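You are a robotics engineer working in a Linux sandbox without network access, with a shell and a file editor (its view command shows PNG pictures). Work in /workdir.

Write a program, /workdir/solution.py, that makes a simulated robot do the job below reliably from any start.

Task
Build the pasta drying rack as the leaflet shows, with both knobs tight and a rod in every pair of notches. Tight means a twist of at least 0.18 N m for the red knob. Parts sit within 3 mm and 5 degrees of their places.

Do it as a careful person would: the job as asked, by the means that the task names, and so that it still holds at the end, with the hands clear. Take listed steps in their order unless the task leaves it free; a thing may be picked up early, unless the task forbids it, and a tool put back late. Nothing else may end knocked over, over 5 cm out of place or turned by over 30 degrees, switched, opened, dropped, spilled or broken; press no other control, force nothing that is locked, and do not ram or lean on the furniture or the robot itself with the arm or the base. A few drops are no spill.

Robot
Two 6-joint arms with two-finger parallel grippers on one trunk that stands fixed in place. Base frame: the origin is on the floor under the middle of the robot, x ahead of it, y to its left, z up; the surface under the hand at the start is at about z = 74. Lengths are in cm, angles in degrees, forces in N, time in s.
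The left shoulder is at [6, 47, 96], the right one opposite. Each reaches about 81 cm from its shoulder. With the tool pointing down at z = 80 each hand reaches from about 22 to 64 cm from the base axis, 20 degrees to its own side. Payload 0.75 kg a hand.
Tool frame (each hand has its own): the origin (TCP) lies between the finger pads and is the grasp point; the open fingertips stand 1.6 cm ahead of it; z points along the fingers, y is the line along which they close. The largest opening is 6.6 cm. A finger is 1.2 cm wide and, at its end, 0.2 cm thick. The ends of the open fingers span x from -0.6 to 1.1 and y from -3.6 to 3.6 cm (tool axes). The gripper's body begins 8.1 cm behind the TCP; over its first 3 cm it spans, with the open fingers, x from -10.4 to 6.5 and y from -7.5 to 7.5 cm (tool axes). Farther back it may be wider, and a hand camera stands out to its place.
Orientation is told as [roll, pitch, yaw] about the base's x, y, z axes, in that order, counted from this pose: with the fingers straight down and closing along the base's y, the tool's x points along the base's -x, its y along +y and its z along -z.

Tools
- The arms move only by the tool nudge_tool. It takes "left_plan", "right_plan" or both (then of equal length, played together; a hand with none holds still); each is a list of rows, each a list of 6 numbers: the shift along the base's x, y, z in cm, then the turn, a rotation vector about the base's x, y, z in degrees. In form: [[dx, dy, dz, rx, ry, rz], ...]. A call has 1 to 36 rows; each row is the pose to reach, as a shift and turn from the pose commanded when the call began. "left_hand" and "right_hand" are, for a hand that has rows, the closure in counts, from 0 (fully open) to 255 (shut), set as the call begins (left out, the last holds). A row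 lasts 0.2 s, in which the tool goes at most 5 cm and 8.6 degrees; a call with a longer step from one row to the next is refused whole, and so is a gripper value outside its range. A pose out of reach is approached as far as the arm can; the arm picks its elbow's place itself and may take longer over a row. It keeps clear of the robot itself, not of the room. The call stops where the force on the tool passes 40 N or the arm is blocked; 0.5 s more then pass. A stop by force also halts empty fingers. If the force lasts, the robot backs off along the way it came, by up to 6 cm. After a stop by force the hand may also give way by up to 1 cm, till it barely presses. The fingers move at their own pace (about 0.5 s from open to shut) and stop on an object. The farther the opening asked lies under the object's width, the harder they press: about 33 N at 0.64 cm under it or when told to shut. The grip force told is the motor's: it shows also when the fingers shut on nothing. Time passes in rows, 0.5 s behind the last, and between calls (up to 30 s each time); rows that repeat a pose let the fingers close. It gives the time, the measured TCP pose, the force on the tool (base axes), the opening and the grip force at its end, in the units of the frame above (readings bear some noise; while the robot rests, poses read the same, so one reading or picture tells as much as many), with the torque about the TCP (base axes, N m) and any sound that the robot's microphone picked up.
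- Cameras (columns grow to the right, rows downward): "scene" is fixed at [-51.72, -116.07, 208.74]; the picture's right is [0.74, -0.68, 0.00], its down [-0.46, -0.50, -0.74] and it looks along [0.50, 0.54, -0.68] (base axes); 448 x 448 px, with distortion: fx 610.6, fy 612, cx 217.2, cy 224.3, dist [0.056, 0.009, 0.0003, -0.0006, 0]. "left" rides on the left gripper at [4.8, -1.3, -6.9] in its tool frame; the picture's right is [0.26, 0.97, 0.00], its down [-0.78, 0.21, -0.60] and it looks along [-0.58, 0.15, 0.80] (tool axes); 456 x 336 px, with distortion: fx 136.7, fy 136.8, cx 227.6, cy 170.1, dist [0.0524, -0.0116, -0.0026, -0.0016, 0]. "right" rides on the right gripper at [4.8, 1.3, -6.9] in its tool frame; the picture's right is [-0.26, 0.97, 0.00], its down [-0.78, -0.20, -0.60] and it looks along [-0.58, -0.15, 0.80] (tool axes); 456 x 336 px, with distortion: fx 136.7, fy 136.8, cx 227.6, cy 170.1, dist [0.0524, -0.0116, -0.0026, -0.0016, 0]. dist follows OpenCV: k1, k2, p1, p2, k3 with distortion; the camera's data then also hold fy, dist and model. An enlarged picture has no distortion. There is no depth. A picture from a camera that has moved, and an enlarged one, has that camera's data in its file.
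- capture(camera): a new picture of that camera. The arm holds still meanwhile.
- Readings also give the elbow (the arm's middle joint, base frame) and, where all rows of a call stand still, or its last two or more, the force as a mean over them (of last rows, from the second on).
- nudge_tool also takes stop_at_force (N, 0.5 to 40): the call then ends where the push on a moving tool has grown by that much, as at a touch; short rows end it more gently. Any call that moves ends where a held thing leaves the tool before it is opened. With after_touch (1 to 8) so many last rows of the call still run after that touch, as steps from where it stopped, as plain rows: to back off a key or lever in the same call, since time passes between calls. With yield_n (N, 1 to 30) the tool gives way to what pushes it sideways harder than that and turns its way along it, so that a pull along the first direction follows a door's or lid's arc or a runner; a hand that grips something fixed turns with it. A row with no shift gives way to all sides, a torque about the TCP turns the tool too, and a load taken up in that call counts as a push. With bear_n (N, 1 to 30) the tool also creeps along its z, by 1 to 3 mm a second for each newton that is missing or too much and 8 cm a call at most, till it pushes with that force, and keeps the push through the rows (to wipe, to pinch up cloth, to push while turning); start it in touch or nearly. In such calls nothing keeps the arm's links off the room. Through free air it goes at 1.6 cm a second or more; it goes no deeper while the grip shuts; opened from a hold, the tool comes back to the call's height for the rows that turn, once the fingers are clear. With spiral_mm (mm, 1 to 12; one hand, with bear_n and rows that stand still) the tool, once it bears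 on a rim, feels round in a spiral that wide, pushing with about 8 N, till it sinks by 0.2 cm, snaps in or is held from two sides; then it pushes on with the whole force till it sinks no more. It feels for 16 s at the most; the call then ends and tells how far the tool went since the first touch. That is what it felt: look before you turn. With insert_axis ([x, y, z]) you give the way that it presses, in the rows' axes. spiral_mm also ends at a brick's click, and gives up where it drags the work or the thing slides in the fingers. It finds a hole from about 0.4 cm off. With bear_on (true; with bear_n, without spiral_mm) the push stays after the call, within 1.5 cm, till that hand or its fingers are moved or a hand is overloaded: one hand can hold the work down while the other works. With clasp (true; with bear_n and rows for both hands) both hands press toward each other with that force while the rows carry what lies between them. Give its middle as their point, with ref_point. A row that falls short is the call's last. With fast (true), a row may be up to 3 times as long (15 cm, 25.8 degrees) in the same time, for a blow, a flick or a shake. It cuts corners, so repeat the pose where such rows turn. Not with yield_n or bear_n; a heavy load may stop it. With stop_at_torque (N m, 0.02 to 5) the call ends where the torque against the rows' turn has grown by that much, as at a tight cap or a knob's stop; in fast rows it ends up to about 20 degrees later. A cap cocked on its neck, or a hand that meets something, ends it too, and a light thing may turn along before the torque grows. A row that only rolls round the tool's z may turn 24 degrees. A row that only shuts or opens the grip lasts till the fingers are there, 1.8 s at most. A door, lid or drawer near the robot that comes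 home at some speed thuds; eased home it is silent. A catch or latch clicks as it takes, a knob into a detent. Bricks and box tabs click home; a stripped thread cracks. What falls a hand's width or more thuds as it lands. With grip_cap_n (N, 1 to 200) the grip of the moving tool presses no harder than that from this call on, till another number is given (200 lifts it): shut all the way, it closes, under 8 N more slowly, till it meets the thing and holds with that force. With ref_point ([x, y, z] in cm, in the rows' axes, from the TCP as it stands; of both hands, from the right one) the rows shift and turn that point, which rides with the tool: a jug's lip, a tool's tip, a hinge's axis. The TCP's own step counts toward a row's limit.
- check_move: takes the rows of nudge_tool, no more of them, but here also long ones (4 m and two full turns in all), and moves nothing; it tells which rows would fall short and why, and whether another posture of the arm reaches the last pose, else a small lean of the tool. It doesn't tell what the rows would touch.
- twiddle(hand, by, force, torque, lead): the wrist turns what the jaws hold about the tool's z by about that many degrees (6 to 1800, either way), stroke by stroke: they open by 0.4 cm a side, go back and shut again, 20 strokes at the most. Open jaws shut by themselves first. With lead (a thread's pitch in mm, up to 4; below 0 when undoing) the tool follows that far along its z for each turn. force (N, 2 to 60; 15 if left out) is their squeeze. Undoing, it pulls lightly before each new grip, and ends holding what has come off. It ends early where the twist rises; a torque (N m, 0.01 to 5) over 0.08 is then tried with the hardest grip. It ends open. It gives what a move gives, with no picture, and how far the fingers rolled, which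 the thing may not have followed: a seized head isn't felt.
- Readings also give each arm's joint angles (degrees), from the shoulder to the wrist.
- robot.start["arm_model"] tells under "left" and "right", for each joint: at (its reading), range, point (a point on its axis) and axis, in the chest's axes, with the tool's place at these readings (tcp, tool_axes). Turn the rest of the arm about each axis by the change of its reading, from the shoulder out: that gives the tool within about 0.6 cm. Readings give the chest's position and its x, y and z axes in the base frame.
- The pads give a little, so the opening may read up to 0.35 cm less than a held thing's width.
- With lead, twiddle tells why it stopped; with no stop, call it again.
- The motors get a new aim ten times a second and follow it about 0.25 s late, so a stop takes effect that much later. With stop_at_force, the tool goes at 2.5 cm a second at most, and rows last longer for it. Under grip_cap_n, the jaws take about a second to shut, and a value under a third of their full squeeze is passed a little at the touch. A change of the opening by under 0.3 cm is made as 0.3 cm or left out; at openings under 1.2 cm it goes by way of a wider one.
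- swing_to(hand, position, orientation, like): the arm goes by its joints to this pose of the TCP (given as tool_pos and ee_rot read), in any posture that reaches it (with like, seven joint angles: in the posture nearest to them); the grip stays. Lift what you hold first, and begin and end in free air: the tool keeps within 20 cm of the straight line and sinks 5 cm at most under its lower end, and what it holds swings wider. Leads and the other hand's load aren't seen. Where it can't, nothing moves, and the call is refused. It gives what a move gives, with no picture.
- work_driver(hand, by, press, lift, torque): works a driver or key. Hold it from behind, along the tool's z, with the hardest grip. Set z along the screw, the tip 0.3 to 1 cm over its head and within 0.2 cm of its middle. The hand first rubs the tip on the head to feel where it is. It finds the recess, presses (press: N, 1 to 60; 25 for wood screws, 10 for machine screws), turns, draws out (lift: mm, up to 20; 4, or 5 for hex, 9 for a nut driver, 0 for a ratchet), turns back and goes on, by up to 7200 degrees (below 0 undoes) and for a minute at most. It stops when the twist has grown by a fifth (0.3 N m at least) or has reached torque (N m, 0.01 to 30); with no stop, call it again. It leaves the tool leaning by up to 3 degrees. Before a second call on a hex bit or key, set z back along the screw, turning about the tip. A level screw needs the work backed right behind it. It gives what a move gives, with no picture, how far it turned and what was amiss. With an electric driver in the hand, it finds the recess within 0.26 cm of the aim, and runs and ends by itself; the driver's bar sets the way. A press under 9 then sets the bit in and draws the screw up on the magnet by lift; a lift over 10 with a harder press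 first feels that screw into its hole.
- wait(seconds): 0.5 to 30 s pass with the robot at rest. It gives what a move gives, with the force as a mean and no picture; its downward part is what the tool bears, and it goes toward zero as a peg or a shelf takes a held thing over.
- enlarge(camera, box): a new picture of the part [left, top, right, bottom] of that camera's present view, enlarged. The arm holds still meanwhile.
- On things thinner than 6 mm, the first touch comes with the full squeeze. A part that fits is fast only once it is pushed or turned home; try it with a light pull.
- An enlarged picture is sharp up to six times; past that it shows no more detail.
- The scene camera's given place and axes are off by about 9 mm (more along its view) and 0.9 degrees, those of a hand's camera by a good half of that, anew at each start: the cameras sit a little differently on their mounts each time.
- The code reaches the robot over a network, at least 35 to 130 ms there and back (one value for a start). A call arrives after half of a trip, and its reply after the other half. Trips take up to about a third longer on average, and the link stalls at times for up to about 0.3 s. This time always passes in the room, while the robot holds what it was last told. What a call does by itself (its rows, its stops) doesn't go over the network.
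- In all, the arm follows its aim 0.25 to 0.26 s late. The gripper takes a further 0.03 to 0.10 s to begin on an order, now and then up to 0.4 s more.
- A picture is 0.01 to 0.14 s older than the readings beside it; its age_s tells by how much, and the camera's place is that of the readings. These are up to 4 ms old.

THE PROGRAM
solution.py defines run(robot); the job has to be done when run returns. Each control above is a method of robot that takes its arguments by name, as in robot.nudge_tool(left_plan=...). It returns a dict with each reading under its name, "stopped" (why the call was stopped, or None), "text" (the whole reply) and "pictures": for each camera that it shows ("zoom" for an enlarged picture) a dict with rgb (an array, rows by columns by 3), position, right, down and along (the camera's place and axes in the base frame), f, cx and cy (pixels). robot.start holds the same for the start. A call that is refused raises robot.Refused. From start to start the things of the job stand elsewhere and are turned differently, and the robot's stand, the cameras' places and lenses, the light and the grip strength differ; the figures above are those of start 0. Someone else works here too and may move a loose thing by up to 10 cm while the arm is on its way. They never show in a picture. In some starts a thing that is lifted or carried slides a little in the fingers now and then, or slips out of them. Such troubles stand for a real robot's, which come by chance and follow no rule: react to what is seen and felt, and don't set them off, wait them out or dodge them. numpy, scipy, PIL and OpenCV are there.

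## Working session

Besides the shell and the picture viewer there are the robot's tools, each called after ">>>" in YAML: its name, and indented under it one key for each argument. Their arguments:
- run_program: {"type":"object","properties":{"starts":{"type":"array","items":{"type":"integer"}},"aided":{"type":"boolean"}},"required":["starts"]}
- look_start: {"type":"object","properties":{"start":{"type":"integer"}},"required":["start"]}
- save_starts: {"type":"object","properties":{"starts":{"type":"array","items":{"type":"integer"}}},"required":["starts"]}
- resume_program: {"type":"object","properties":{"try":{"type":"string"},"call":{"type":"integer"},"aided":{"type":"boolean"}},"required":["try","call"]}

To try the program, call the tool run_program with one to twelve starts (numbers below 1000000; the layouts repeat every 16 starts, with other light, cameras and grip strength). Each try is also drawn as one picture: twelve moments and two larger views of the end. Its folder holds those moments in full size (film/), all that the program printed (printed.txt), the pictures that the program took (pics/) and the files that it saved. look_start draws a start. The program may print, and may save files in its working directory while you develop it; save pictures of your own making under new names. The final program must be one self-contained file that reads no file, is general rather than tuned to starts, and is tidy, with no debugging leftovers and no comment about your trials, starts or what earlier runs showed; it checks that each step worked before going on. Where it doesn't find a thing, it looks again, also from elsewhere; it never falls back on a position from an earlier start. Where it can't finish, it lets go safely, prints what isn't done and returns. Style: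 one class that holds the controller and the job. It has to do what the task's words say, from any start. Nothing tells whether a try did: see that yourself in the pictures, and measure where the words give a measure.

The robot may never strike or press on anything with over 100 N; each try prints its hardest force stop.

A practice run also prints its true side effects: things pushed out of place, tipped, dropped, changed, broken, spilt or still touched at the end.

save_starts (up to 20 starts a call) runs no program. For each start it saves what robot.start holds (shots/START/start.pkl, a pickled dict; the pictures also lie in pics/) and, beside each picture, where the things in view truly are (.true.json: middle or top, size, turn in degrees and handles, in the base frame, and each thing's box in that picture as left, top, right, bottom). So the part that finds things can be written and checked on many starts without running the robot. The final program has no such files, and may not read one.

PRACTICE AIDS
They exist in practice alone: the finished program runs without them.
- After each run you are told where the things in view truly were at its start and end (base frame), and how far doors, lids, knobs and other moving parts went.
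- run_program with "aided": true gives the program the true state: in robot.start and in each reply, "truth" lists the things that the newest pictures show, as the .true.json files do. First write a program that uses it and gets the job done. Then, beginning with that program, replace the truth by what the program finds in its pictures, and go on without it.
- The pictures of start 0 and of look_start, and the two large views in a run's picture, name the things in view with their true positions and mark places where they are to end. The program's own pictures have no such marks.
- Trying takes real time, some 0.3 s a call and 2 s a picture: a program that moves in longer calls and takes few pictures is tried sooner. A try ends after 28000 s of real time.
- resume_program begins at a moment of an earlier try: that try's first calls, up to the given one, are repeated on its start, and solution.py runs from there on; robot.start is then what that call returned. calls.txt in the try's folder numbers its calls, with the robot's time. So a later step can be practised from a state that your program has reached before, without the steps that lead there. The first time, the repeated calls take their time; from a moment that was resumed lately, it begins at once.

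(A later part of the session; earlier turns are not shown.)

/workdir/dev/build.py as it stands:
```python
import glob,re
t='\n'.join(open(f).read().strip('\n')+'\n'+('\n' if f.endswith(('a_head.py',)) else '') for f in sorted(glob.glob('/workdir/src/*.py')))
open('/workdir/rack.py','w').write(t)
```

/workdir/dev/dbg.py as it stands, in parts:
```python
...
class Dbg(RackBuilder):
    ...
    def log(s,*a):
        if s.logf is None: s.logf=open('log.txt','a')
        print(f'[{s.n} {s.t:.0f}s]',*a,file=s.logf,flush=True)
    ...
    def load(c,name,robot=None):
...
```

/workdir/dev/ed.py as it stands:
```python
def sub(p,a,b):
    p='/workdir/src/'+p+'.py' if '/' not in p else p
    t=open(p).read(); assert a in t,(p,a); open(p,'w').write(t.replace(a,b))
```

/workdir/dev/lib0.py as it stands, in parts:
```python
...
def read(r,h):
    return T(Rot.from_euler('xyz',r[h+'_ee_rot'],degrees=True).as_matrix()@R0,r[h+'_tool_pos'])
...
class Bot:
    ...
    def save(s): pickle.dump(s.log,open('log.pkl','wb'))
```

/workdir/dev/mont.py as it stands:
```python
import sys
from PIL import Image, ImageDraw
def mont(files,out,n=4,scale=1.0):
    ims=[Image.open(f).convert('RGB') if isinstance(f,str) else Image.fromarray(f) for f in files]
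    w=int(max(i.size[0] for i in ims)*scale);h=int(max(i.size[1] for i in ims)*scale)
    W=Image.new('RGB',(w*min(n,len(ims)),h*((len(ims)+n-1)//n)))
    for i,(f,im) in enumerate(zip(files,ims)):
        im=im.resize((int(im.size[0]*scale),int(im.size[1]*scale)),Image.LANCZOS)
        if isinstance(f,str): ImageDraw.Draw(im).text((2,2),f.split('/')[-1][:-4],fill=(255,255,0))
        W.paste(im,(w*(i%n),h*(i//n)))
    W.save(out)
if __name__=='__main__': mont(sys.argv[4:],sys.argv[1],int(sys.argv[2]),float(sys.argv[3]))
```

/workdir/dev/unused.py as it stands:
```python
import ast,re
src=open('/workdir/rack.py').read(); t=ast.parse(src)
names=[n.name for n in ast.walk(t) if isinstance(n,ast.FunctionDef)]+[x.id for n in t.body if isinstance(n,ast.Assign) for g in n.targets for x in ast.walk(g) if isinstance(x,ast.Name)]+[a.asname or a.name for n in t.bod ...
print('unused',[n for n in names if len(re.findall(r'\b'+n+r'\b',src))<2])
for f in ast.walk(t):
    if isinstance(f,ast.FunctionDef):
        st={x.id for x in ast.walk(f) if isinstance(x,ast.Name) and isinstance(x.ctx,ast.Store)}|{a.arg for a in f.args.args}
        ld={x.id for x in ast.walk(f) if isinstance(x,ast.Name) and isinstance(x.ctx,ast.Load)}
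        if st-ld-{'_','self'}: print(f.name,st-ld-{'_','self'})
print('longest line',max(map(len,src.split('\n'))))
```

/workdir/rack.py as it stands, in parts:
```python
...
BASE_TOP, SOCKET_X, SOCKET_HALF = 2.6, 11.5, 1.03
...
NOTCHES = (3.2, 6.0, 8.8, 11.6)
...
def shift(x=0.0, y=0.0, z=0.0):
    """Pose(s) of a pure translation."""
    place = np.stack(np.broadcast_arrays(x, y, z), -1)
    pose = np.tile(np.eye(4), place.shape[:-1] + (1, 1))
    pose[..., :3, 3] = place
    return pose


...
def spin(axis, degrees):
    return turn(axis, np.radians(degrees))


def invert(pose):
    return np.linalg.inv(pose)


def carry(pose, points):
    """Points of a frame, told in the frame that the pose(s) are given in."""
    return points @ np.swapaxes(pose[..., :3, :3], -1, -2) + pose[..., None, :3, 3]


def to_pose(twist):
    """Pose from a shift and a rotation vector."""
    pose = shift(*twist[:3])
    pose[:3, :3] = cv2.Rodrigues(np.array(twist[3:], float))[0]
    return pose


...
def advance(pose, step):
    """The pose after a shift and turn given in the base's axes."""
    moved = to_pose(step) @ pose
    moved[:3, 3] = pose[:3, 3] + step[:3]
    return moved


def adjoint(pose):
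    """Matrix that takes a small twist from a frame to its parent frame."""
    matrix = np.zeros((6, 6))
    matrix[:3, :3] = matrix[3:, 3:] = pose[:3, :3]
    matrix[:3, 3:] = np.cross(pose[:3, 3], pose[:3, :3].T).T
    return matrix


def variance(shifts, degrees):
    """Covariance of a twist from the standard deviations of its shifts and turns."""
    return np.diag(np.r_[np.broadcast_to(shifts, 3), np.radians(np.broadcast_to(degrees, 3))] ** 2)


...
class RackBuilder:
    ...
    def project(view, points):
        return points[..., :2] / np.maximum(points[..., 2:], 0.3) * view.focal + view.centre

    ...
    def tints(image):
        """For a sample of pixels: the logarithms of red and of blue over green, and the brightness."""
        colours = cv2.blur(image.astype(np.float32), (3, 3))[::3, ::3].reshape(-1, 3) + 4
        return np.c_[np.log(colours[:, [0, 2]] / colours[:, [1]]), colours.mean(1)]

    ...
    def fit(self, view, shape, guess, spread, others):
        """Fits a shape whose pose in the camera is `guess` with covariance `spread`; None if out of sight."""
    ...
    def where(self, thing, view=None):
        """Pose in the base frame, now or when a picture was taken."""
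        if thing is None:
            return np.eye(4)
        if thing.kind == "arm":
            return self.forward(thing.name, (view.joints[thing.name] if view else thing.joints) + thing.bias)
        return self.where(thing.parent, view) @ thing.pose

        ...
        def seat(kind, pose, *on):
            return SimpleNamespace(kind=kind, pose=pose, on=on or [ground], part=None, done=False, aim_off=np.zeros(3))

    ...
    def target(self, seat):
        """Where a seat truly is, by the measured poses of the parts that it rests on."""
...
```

```bash
cd /workdir/dev; cat > /tmp/e.py <<'E'
from dbg import *
import json
b=Dbg.load('/workdir/runs/061_start82/f15.pkl'); b.logf=open('/dev/null','w')
U=np.array([[53.9,-36.2],[48.5,-58.6]]); yaw=np.degrees(np.arctan2(*(U[0]-U[1])[::-1]))
B=shift(51.2,-47.4,74)@spin('z',yaw)
R=np.array([(40.0,-44.1),(42.8,-44.9),(45.5,-45.7),(48.2,-46.4),(54.4,-48.0),(57.1,-48.6),(59.8,-49.4),(62.6,-49.8)])
loc=carry(invert(B),np.c_[R,np.full(8,95.)]); print(loc[:,:2].T)
ims=[]
for n in (750,787,789,791):
    j=json.load(open(f'/workdir/runs/060_start98/pics/{n}_zoom.json')); im=cv2.imread(f'/workdir/runs/060_start98/pics/{n}_zoom.png')[...,::-1]
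    image=cv2.GaussianBlur(im.astype(np.float32),(0,0),0.6); t=b.tints(image); t=t[t[:,0]<np.percentile(t[:,0],15)]
    v=SimpleNamespace(image=image,green=np.median(t,0),focal=j['f'],centre=np.array([j['cx'],j['cy']]),size=np.array([456,336]))
    C=np.eye(4); C[:3,:3]=Rotation.from_matrix(np.column_stack([j[k] for k in('right','down','along')])).as_matrix(); C[:3,3]=j['position']
    side=np.sign((invert(B)@C)[0,3]); seat=b.seats[3 if side>0 else 4]
    best=None
    rng=np.random.default_rng(0)
    for k in range(60):
        Cg=C@to_pose(np.r_[rng.normal(0,0.6,3),np.radians(rng.normal(0,2.5,3))])
        g=invert(Cg)@B
        others=[(b.shapes['rod'],g@shift(*l)@spin('y',90)) for l in loc]+[(b.shapes['knob'],g@s.pose) for s in b.seats[5:7]]
        f=b.fit(v,b.shapes['bearer'],g@seat.pose,variance(0.5,2),[])
        if f and (best is None or f.quality>best.quality): best=f
    for _ in range(3):
        g=best.pose@invert(seat.pose)
        others=[(b.shapes['rod'],g@shift(*l)@spin('y',90)) for l in loc]+[(b.shapes['knob'],g@s.pose) for s in b.seats[5:7]]
        best=b.fit(v,b.shapes['bearer'],best.pose,variance(0.1,0.7),others)
    g=best.pose@invert(seat.pose)
    can=np.ascontiguousarray(im)
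    def draw(f):
        for q,w in zip(b.project(v,carry(f.pose,f.edges.points)),f.weight): cv2.circle(can,(int(q[0]*8),int(q[1]*8)),6,(0,255,255) if w>0.4 else (255,0,0),-1,cv2.LINE_AA,3)
    draw(best); out=[]; sk=[]
    for i,l in enumerate(loc):
        y=np.sign(l[1])*NOTCHES[np.argmin(np.abs(np.abs(l[1])-np.array(NOTCHES)))]
        P=g@shift(side*11.5,y,21.0)@spin('y',90)
        lever=adjoint(shift(z=side*11.5)); sp=lever@variance((0.02,0.03,0.3),(1.5,0.5,0.1))@lever.T
        f=b.fit(v,b.shapes['rod'],P@shift(z=-side*11.5),sp,others[:i]+others[i+1:]+[(b.shapes['bearer'],best.pose)])
        if f: draw(f); e=invert(g)@f.pose; out.append((e@shift(z=side*11.5))[0,3]-side*11.5); sk.append(np.degrees(np.arctan2(e[1,2],e[0,2])))
        else: out.append(np.nan); sk.append(np.nan)
    print(n,'side',side,'q %.2f'%best.quality,'rel to bearer',np.array(out),'rod yaw',np.array(sk)); ims.append(can)
from mont import mont
mont(ims,'/tmp/m.png',2,1.4)
E
PYTHONPATH=.:$PYTHONPATH python3 /tmp/e.py
```

```text
[[  0.58   0.46   0.32   0.27   0.17   0.22   0.07   0.34]
 [ 11.66   8.75   5.94   3.15  -3.25  -6.02  -8.83 -11.64]]
750 side -1.0 q 0.70 rel to bearer [ 0.23 -0.06  0.29  0.28  0.    0.25  0.14 -0.  ] rod yaw [ 0.12  0.24  0.   -0.02  0.22 -0.    0.07 -0.1 ]
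787 side -1.0 q 0.75 rel to bearer [-0.   -0.01 -0.01  0.09  0.2   0.28  0.17  0.4 ] rod yaw [-1.03 -0.61 -0.49 -0.37  0.01  0.01 -0.55 -0.6 ]
789 side 1.0 q 0.83 rel to bearer [0.32 0.3  0.21 0.22 0.2  0.27 0.21 0.45] rod yaw [0.24 0.38 0.12 0.7  0.79 0.93 1.41 1.68]
791 side -1.0 q 0.78 rel to bearer [0.52 0.46 0.31 0.3  0.18 0.26 0.13 0.  ] rod yaw [ 0.59  0.64  0.55  0.44  0.18  0.19 -0.29 -1.17]
```

View /tmp/m.png

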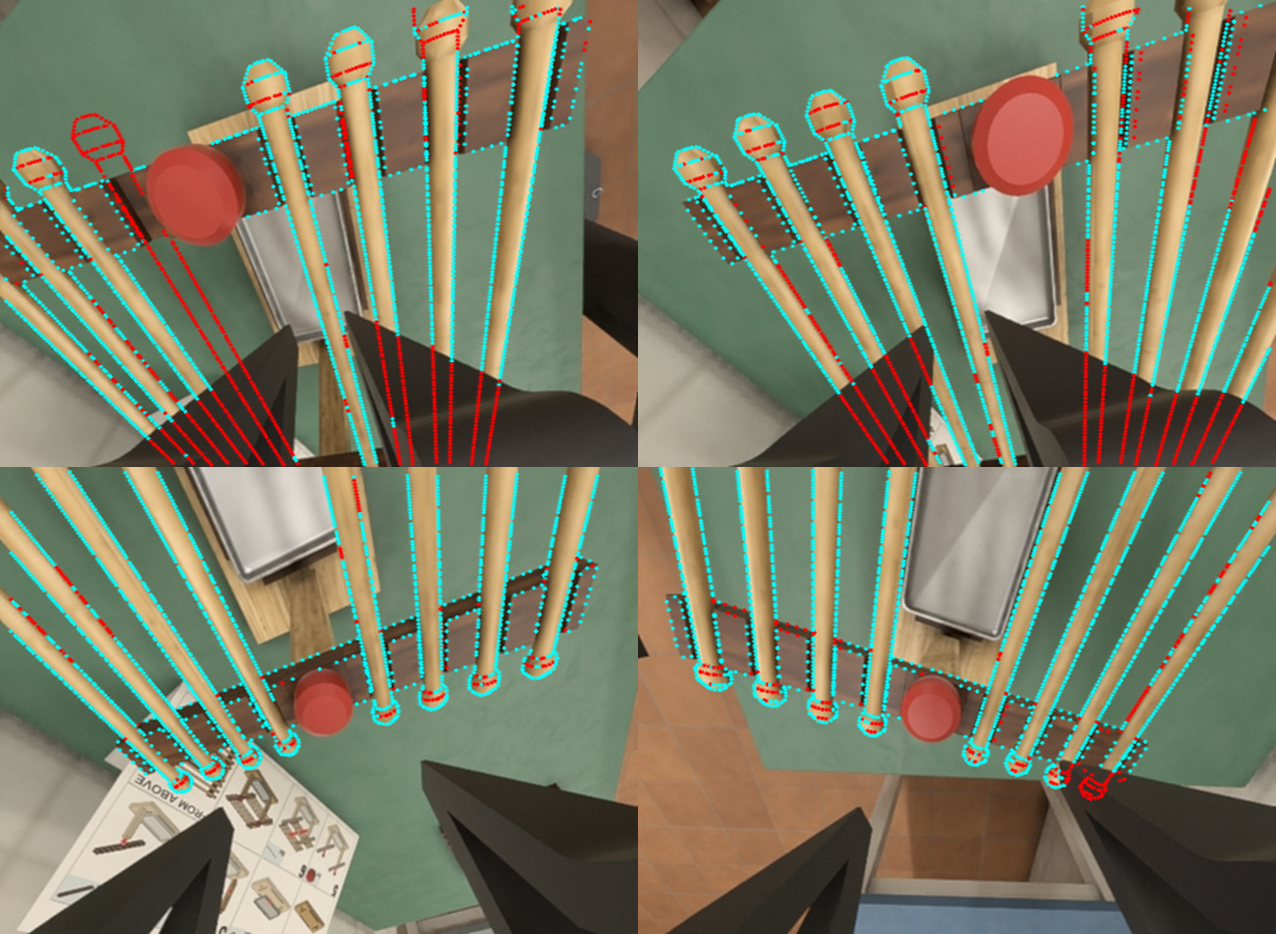

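```bash
cd /workdir/dev; cat > /tmp/e.py <<'E'
from dbg import *
import glob,re,ast
rows=[]
for n,d in enumerate(sorted(glob.glob('/workdir/runs/0[56][17]_*'))):
    try: L=[l for l in open(d+'/log.txt') if ' TRUE ' in l]
    except Exception: continue
    if not os.path.exists(d+'/f15.pkl'): continue
    T=ast.literal_eval(L[-1].split('TRUE ',1)[1]); g=lambda n:np.array([c for k,c in T if k==n])
    b=Dbg.load(d+'/f15.pkl'); B=b.where(b.base); ax=B[:2,0]
    Bt=g('rack base')[0,:2]; be=g('notched bearer')[:,:2]; R=g('drying rod')[:,:2]
    axt=(be[0]-be[1]); axt/=np.linalg.norm(axt); axt*=np.sign(axt@ax); ayt=np.array([-axt[1],axt[0]])
    C=(Bt+be.sum(0))/3
    for k in range(8,16):
        c=Dbg.load(d+f'/f{k:02d}.pkl'); s=c.seats[k-1]
        if not s.part: continue
        Bi=invert(c.where(c.base)); side=np.sign((Bi@c.where(c.right))[0,3])
        j=np.argmin(np.abs((R-C)@ayt-s.pose[1,3]))
        if abs((R[j]-C)@ayt-s.pose[1,3])>1: continue
        bs=c.seats[3:5] if side>0 else c.seats[3:5][::-1]
        cc=[(Bi@c.where(x.part))[0,3]-x.pose[0,3] for x in bs]
        ss=[(Bi@c.where(x.part)@invert(x.pose)@shift(x.pose[0,3],s.pose[1,3],21))[0,3]-x.pose[0,3]-k_ for x,k_ in zip(bs,cc)]
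        rows.append([n,side*(R[j]-C)@axt,side*(Bi@c.where(s.part))[0,3],*(side*np.array(cc)),*(side*np.array(ss))])
r=np.array(rows); np.save('/tmp/r.npy',r); n,true,own,cn,cf,sn,sf=r.T
print(len(r),'true mean/sd',true.mean(),true.std())
for name,e in dict(base=own,cur=own-(cn+cf+sn+sf)/4,near=own-cn,near34=own-0.75*cn,near_half=own-0.5*cn,near_s=own-cn-sn,near_shalf=own-cn-sn/2,near_s4=own-cn-(sn+sf)/4,mean=own-(cn+cf)/2).items():
    print(name,'bias %.3f sd %.3f max %.2f'%((true-e).mean(),(true-e).std(),np.abs(true-e).max()))
A=np.c_[np.ones(len(r)),cn,cf,sn,sf]; w=np.linalg.lstsq(A,own-true,rcond=None)[0]; print(w,(own-true-A@w).std())
print('cn',cn.mean(),cn.std(),'cf',cf.mean(),cf.std(),'sn',sn.std(),'own',own.mean(),own.std())
E
PYTHONPATH=.:$PYTHONPATH python3 /tmp/e.py; cat ../src/f_motion.py
```

```text
112 true mean/sd -0.012834494766497142 0.09909268990197849
base bias 0.011 sd 0.072 max 0.24
cur bias -0.014 sd 0.079 max 0.23
near bias -0.009 sd 0.061 max 0.27
near34 bias -0.004 sd 0.061 max 0.26
near_half bias 0.001 sd 0.063 max 0.25
near_s bias -0.010 sd 0.100 max 0.30
near_shalf bias -0.009 sd 0.074 max 0.26
near_s4 bias -0.009 sd 0.077 max 0.26
mean bias -0.039 sd 0.069 max 0.25
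[ 0.02  0.87  0.18 -0.07  0.01] 0.05772368966204903
cn -0.020058962599559544 0.046278653523649564 cf -0.08017961060157776 0.10143871818823033 sn 0.07406440665749842 own -0.024136251126945046 0.0772981953172332
    # ------------------------------------------------------------------ driving the arms

    def call(self, tool, **arguments):
        reply = getattr(self.robot, tool)(**arguments)
        if "time" in reply:
            self.note(reply)
        return reply

    def note(self, reply):
        """Takes in the readings; the coarse joint angles are refined by the tool's pose."""
        weights = np.diag([100, 100, 100, 700, 700, 700.0]) ** 2
        for arm in self.arms:
            rotation = Rotation.from_euler("xyz", reply[f"{arm.name}_ee_rot"], degrees=True).as_rotvec()
            pose = to_pose(np.r_[reply[f"{arm.name}_tool_pos"], rotation]) @ TOOL_DOWN
            joints = np.radians(np.delete(reply[f"{arm.name}_joint angles"], 2)) * JOINT_SIGNS[arm.name]
            slope = self.joint_twists(arm.name, joints, pose)
            miss = to_twist(invert(self.forward(arm.name, joints)) @ pose)
            arm.joints = joints + np.linalg.solve(slope.T @ weights @ slope + 1e6 * np.eye(6), slope.T @ weights @ miss)
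            arm.opening, arm.twist = reply[f"{arm.name}_opening"], -pose[:3, 2] @ reply[f"{arm.name}_moment"]
            arm.shape, arm.gripping = self.finger_shape(arm.opening), reply[f"{arm.name}_grip_force"] > 5

    def give(self, arm, joints, point, force):
        """How far the aim of the soft joints must lead for the tool to push with a force at one of its points."""
        frame = shift(*carry(self.forward(arm.name, joints), np.array([point]))[0])
        return self.joint_twists(arm.name, joints, frame)[:3].T @ force / JOINT_STIFFNESS

    def sag(self, arm, joints):
        return self.give(arm, joints, (0, 0, -12), (0, 0, 10)) * (0, 1.08, 0.8, 0, 0, 0)

    def swing(self, arm, aim):
        """Goes to joint aims by the joints. Unlike rows this is absolute, and can pass a straight wrist."""
        pose = self.forward(arm.name, aim) @ TOOL_DOWN
        try:
            reply = self.call("swing_to", hand=arm.name, position=pose[:3, 3].tolist(),
                              orientation=Rotation.from_matrix(pose[:3, :3]).as_euler("xyz", degrees=True).tolist(),
                              like=np.insert(np.degrees(aim) * JOINT_SIGNS[arm.name], 2, 0).tolist())
        except self.robot.Refused:
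            return False
        arm.aim = arm.joints if reply["stopped"] else aim
        return not reply["stopped"]

    def anchor(self, arm):
        """Makes the motors' aim known again, where the arm stands."""
        arm.aim, arm.lag, arm.trim = arm.joints + self.sag(arm, arm.joints), np.zeros(6), np.zeros(6)
        self.swing(arm, arm.aim.clip(*JOINT_LIMITS))

    def send(self, arm, aims, **options):
        """Sends joint aims as rows. Tells whether all were played."""
        poses = [self.forward(arm.name, arm.aim)]
        for before, aim in zip([arm.aim, *aims], aims):
            step = gap(poses[-1], self.forward(arm.name, aim))
            limit = 8.2 if np.abs(aim - before)[:5].any() else 23.5
            count = int(max(np.linalg.norm(step[:3]) / 4.7, np.degrees(np.linalg.norm(step[3:])) / limit)) + 1
            poses += list(self.forward(arm.name, np.linspace(before, aim, count + 1)[1:]))
        for first in range(0, len(poses) - 1, 36):
            rows = np.array([gap(poses[first], pose) for pose in poses[first + 1:first + 37]])
            rows[:, 3:] = np.degrees(rows[:, 3:])
            reply = self.call("nudge_tool", **{f"{arm.name}_plan": rows.round(4).tolist()}, **options)
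            if reply["stopped"] or "out of reach" in reply["text"]:
                self.anchor(arm)
                return False
        arm.aim = aims[-1]
        return True

    def play(self, arm, aims, **options):
        """Plays joint aims, and minds the loads. Tells whether all were played."""
        bends = np.array([arm.aim, *aims])[:, 4]
        straight = np.flatnonzero((np.abs(bends[1:]) < 0.2) | (bends[1:] * bends[:-1] < 0))
        if len(straight) and np.abs(bends - bends[0]).max() > 0.2:
            first, last = straight[0], straight[np.argmax(np.diff(straight, append=999) > 1)] + 1
            last = min(last, len(aims) - 1)
            done = (self.send(arm, aims[:first] or [arm.aim], **options)
                    and (self.swing(arm, aims[last]) or self.send(arm, aims[first:last + 1]))
                    and (last + 1 == len(aims) or self.play(arm, aims[last + 1:])))
        else:
            done = self.send(arm, aims, **options)
        for each in self.arms:
            if each.load and each.opening < 0.1:
                self.drop(each)
        return done

    def drop(self, arm):
        """Notes that a hand has lost its load."""
        part, arm.load = arm.load, None
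        self.attach(part, None)
        part.lost = part.fallen = True
        raise RuntimeError(f"{part.name} slipped out of the {arm.name} hand")

    def drive(self, arm, path, pace=1.0, free=True, **options):
        """Follows true joint waypoints, leading each joint by its sag and stiction. `free` means out of touch."""
        path = np.vstack([arm.joints, np.array(path) - arm.bias])
        path = np.where(np.ptp(path, axis=0) < SMALLEST_STEP, arm.joints, path)
        path = np.vstack([path[:1]] + [np.linspace(a, b, 4)[1:] for a, b in zip(path, path[1:])])
        poses = self.forward(arm.name, path)
        effort = np.r_[0, np.cumsum(np.max([np.linalg.norm(np.diff(poses[:, :3, 3], axis=0), axis=1) / 4.2,
                                            np.linalg.norm(np.diff(poses[:, :3, :3], axis=0), axis=(1, 2)) / 0.19,
                                            np.abs(np.diff(path, axis=0)).max(1) / 0.17], 0) / pace + 1e-9)]
        steps = np.ones(int(effort[-1] + 1.6))
        steps[-1] = 0.4
        marks = np.cumsum(steps) / steps.sum() * effort[-1]
        aims, before, arm.lag = [], arm.joints, np.zeros(6)
        for joints in np.column_stack([np.interp(marks, effort, column) for column in path.T]):
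            arm.lag = np.where(np.abs(joints - before) > 0.0003, np.sign(joints - before) * JOINT_STICTION, arm.lag)
            aims.append(joints + self.sag(arm, joints) + arm.lag + arm.trim)
            before = joints
        arrived = self.play(arm, aims, **options)
        if arrived and free:
            arm.trim = np.clip(arm.trim + before - arm.joints, -0.035, 0.035)
        walk = np.abs(np.diff(path, axis=0)).sum(0).clip(0, 1)
        self.cov[arm.slot, arm.slot] += np.diag(walk * np.radians(0.03) ** 2)
        return arrived

    def glide(self, arm, goal, pace=0.5, **options):
        """Moves the tool along a straight line to a true pose."""
        start, path = self.where(arm), [arm.joints + arm.bias]
        step = gap(start, goal)
        for share in np.linspace(0, 1, 2 + int(np.linalg.norm(step[:3]) / 1.5 + 6 * np.linalg.norm(step[3:])))[1:]:
            pose, joints = advance(start, share * step), path[-1]
            for _ in range(3):
                slope = self.joint_twists(arm.name, joints, pose) * [[1], [1], [1], [15], [15], [15]]
                miss = to_twist(invert(self.forward(arm.name, joints)) @ pose) * [1, 1, 1, 15, 15, 15]
                joints = joints + np.linalg.solve(slope.T @ slope + 2 * np.eye(6), slope.T @ miss)
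            path.append(joints)
        return self.drive(arm, path[1:], pace, **options)

    def raise_by(self, arm, height, pace=0.5, **options):
        return self.glide(arm, shift(z=height) @ self.where(arm), pace, **options)

    def settle(self, arm, goal, point=FINGERTIP, tolerance=(0.08, 0.08, 0.25), degrees=0.7, tries=4):
        """Brings a point of the tool within tolerance of where a goal pose puts it; by the wrist alone if that will do."""
        lever, tolerance = shift(*point), np.r_[tolerance, np.full(3, np.radians(degrees))]
        for attempt in range(tries + 1):
            joints, now = arm.joints + arm.bias, self.where(arm) @ lever
            miss = gap(now, goal @ lever) / tolerance
            if np.abs(miss).max() < 1 or attempt == tries:
                return np.abs(miss).max() < 1
            slope = self.joint_twists(arm.name, joints, shift(*now[:3, 3]))[:, 3:] / tolerance[:, None]
            step = np.linalg.lstsq(slope, miss, rcond=0.02)[0]
            fine = np.abs(miss - slope @ step).max() < 0.9
            if not (self.drive(arm, [joints + np.r_[0, 0, 0, step]]) if fine else self.glide(arm, goal, 0.4)):
                return False

    @staticmethod
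    def resting(arm):
        """The present aim without the lead for stiction, under which the joints would creep on."""
        lag, arm.lag = arm.lag, np.zeros(6)
        return arm.aim - lag

    def roll(self, arm, degrees, pace, **options):
        """Turns the last joint to an angle, by `pace` degrees a row."""
        aim, rows = self.resting(arm), 1 + int(abs(np.degrees(arm.aim[5]) - degrees) / pace)
        return self.play(arm, list(np.linspace(aim, np.r_[aim[:5], np.radians(degrees)], rows + 1)[1:]), **options)

    @staticmethod
    def counts(opening):
        return int(np.clip(round((MAX_OPENING - opening) * 255 / MAX_OPENING), 0, 255))

    def set_fingers(self, arm, opening):
        """Opens the fingers to a width, or shuts them hard for 0."""
        self.play(arm, [self.resting(arm)], **{f"{arm.name}_hand": self.counts(opening)})
```

```bash
cd /workdir; P=runs/060_start98/pics; L=$(ls $P/*_zoom.png | awk -F/ '{n=$NF+0; if(n>=395&&n<=640) print}'); echo $L | wc -w; python3 dev/mont.py /tmp/m.png 9 0.4 $L
```

```text
57
```

View /tmp/m.png

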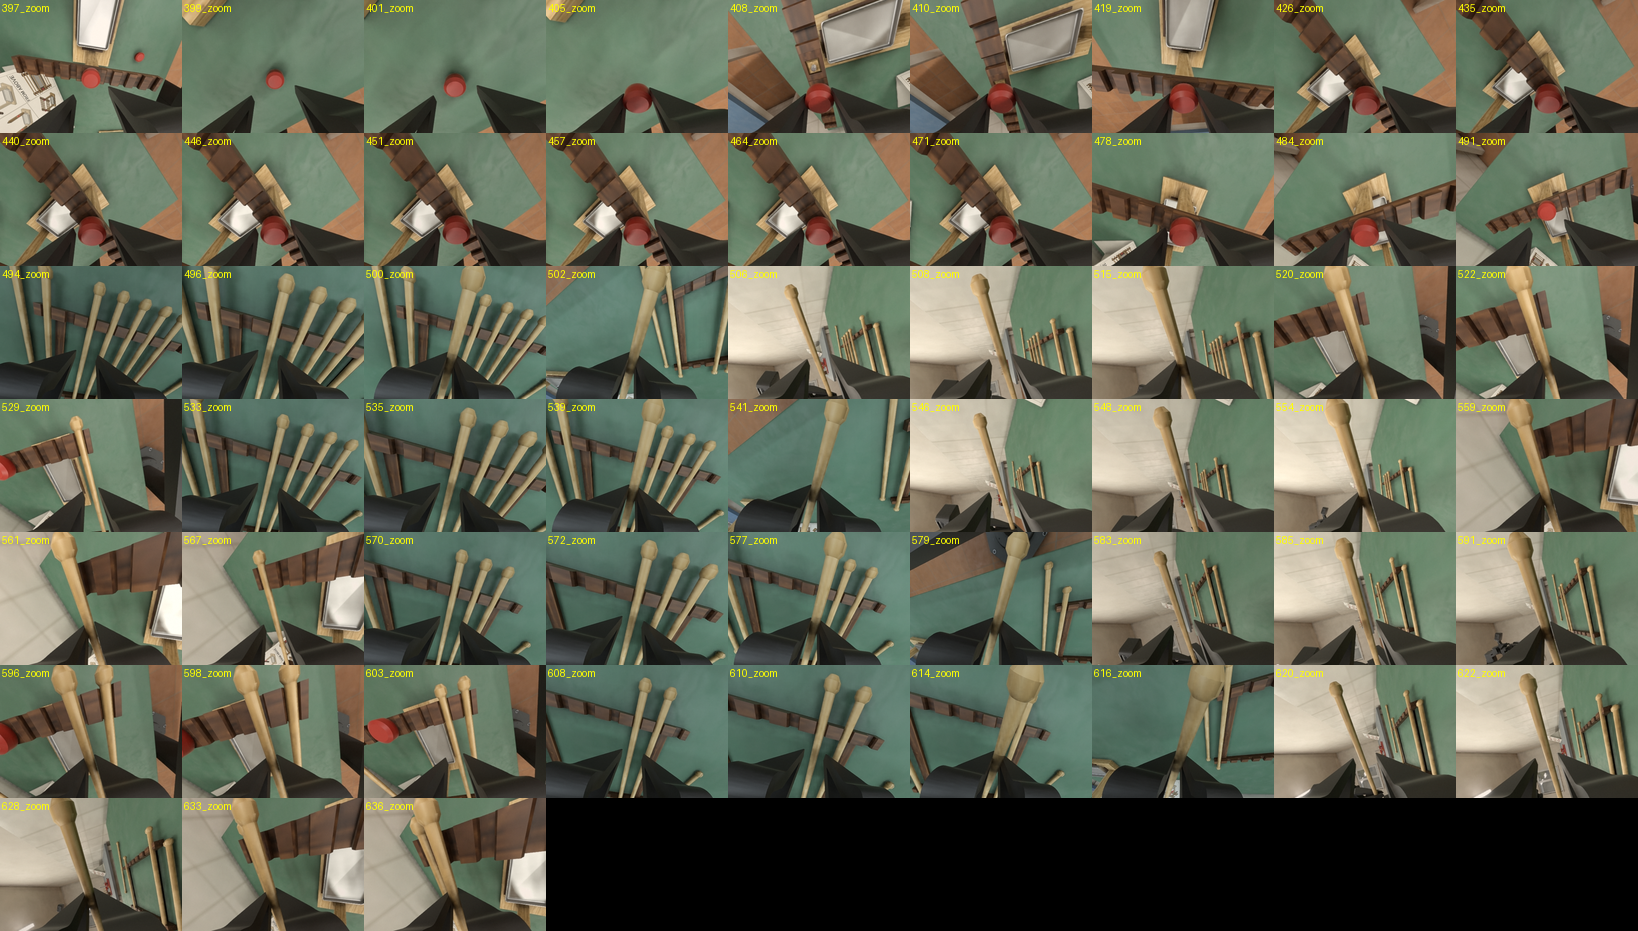

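```bash
cd /workdir/dev; cat > /tmp/e.py <<'E'
from ed import sub
sub('k_job','''        if len(poses) == 1:
            return poses[0]
        a, b = (poses[0] @ shift(z=SOCKET_X))[:3, 3], (poses[1] @ shift(z=-SOCKET_X))[:3, 3]
        pose = advance(poses[0], np.r_[(a + b) / 2 - poses[0][:3, 3], np.cross(poses[0][:3, 2], (a - b) / np.linalg.norm(a - b))])
        return pose @ shift(z=(invert(pose) @ self.where(self.base) @ seat.pose)[2, 3] / 2)
''','''        return poses[0] if len(poses) == 1 else self.across(seat.on, poses)

    def across(self, bearers, poses):
        """A rod's pose in two notches. Lengthwise it goes by the bearer next to the camera, and by half of the bearers' skew."""
        a, b = (poses[0] @ shift(z=SOCKET_X))[:3, 3], (poses[1] @ shift(z=-SOCKET_X))[:3, 3]
        pose = advance(poses[0], np.r_[(a + b) / 2 - poses[0][:3, 3], np.cross(poses[0][:3, 2], (a - b) / np.linalg.norm(a - b))])
        back = invert(self.where(self.base))
        offsets = [(back @ self.where(seat.part) - seat.pose)[0, 3] for seat in bearers]
        near = offsets[0] if (back @ self.where(self.right))[0, 3] > 0 else offsets[1]
        return pose @ shift(z=near - (np.mean(offsets) + (back @ pose)[0, 3]) / 2)
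''')
E
PYTHONPATH=.:$PYTHONPATH python3 /tmp/e.py; python3 build.py; cat > /tmp/e.py <<'E'
from dbg import *
import glob
r=np.load('/tmp/r.npy'); n,true,own,cn,cf,sn,sf=r.T; out=[]
for d in sorted(glob.glob('/workdir/runs/0[56][17]_*')):
    if not os.path.exists(d+'/f15.pkl') or ' TRUE ' not in open(d+'/log.txt').read(): continue
    for k in range(8,16):
        c=Dbg.load(d+f'/f{k:02d}.pkl'); s=c.seats[k-1]
        Bi=invert(c.where(c.base)); side=np.sign((Bi@c.where(c.right))[0,3]); out.append(side*(Bi@c.target(s))[0,3])
print(len(out),np.abs(np.array(out)-cn-(sn+sf)/4).max())
E
PYTHONPATH=.:$PYTHONPATH python3 /tmp/e.py; python3 mock.py 027_start17 036_start38; python3 unused.py
```

```text
112 7.193937983540621e-06
027_start17 ok cpu 21s sim 509s calls 499 pics 162 grasps 28 lays 4 slides 1
036_start38 ok cpu 16s sim 496s calls 502 pics 164 grasps 28 lays 4 slides 1
unused ['run', '__init__']
longest line 142
```

```bash
cd /workdir; cp rack.py solution.py; cp rack.py dev/rack_062.py
```

```text
(no output)
```

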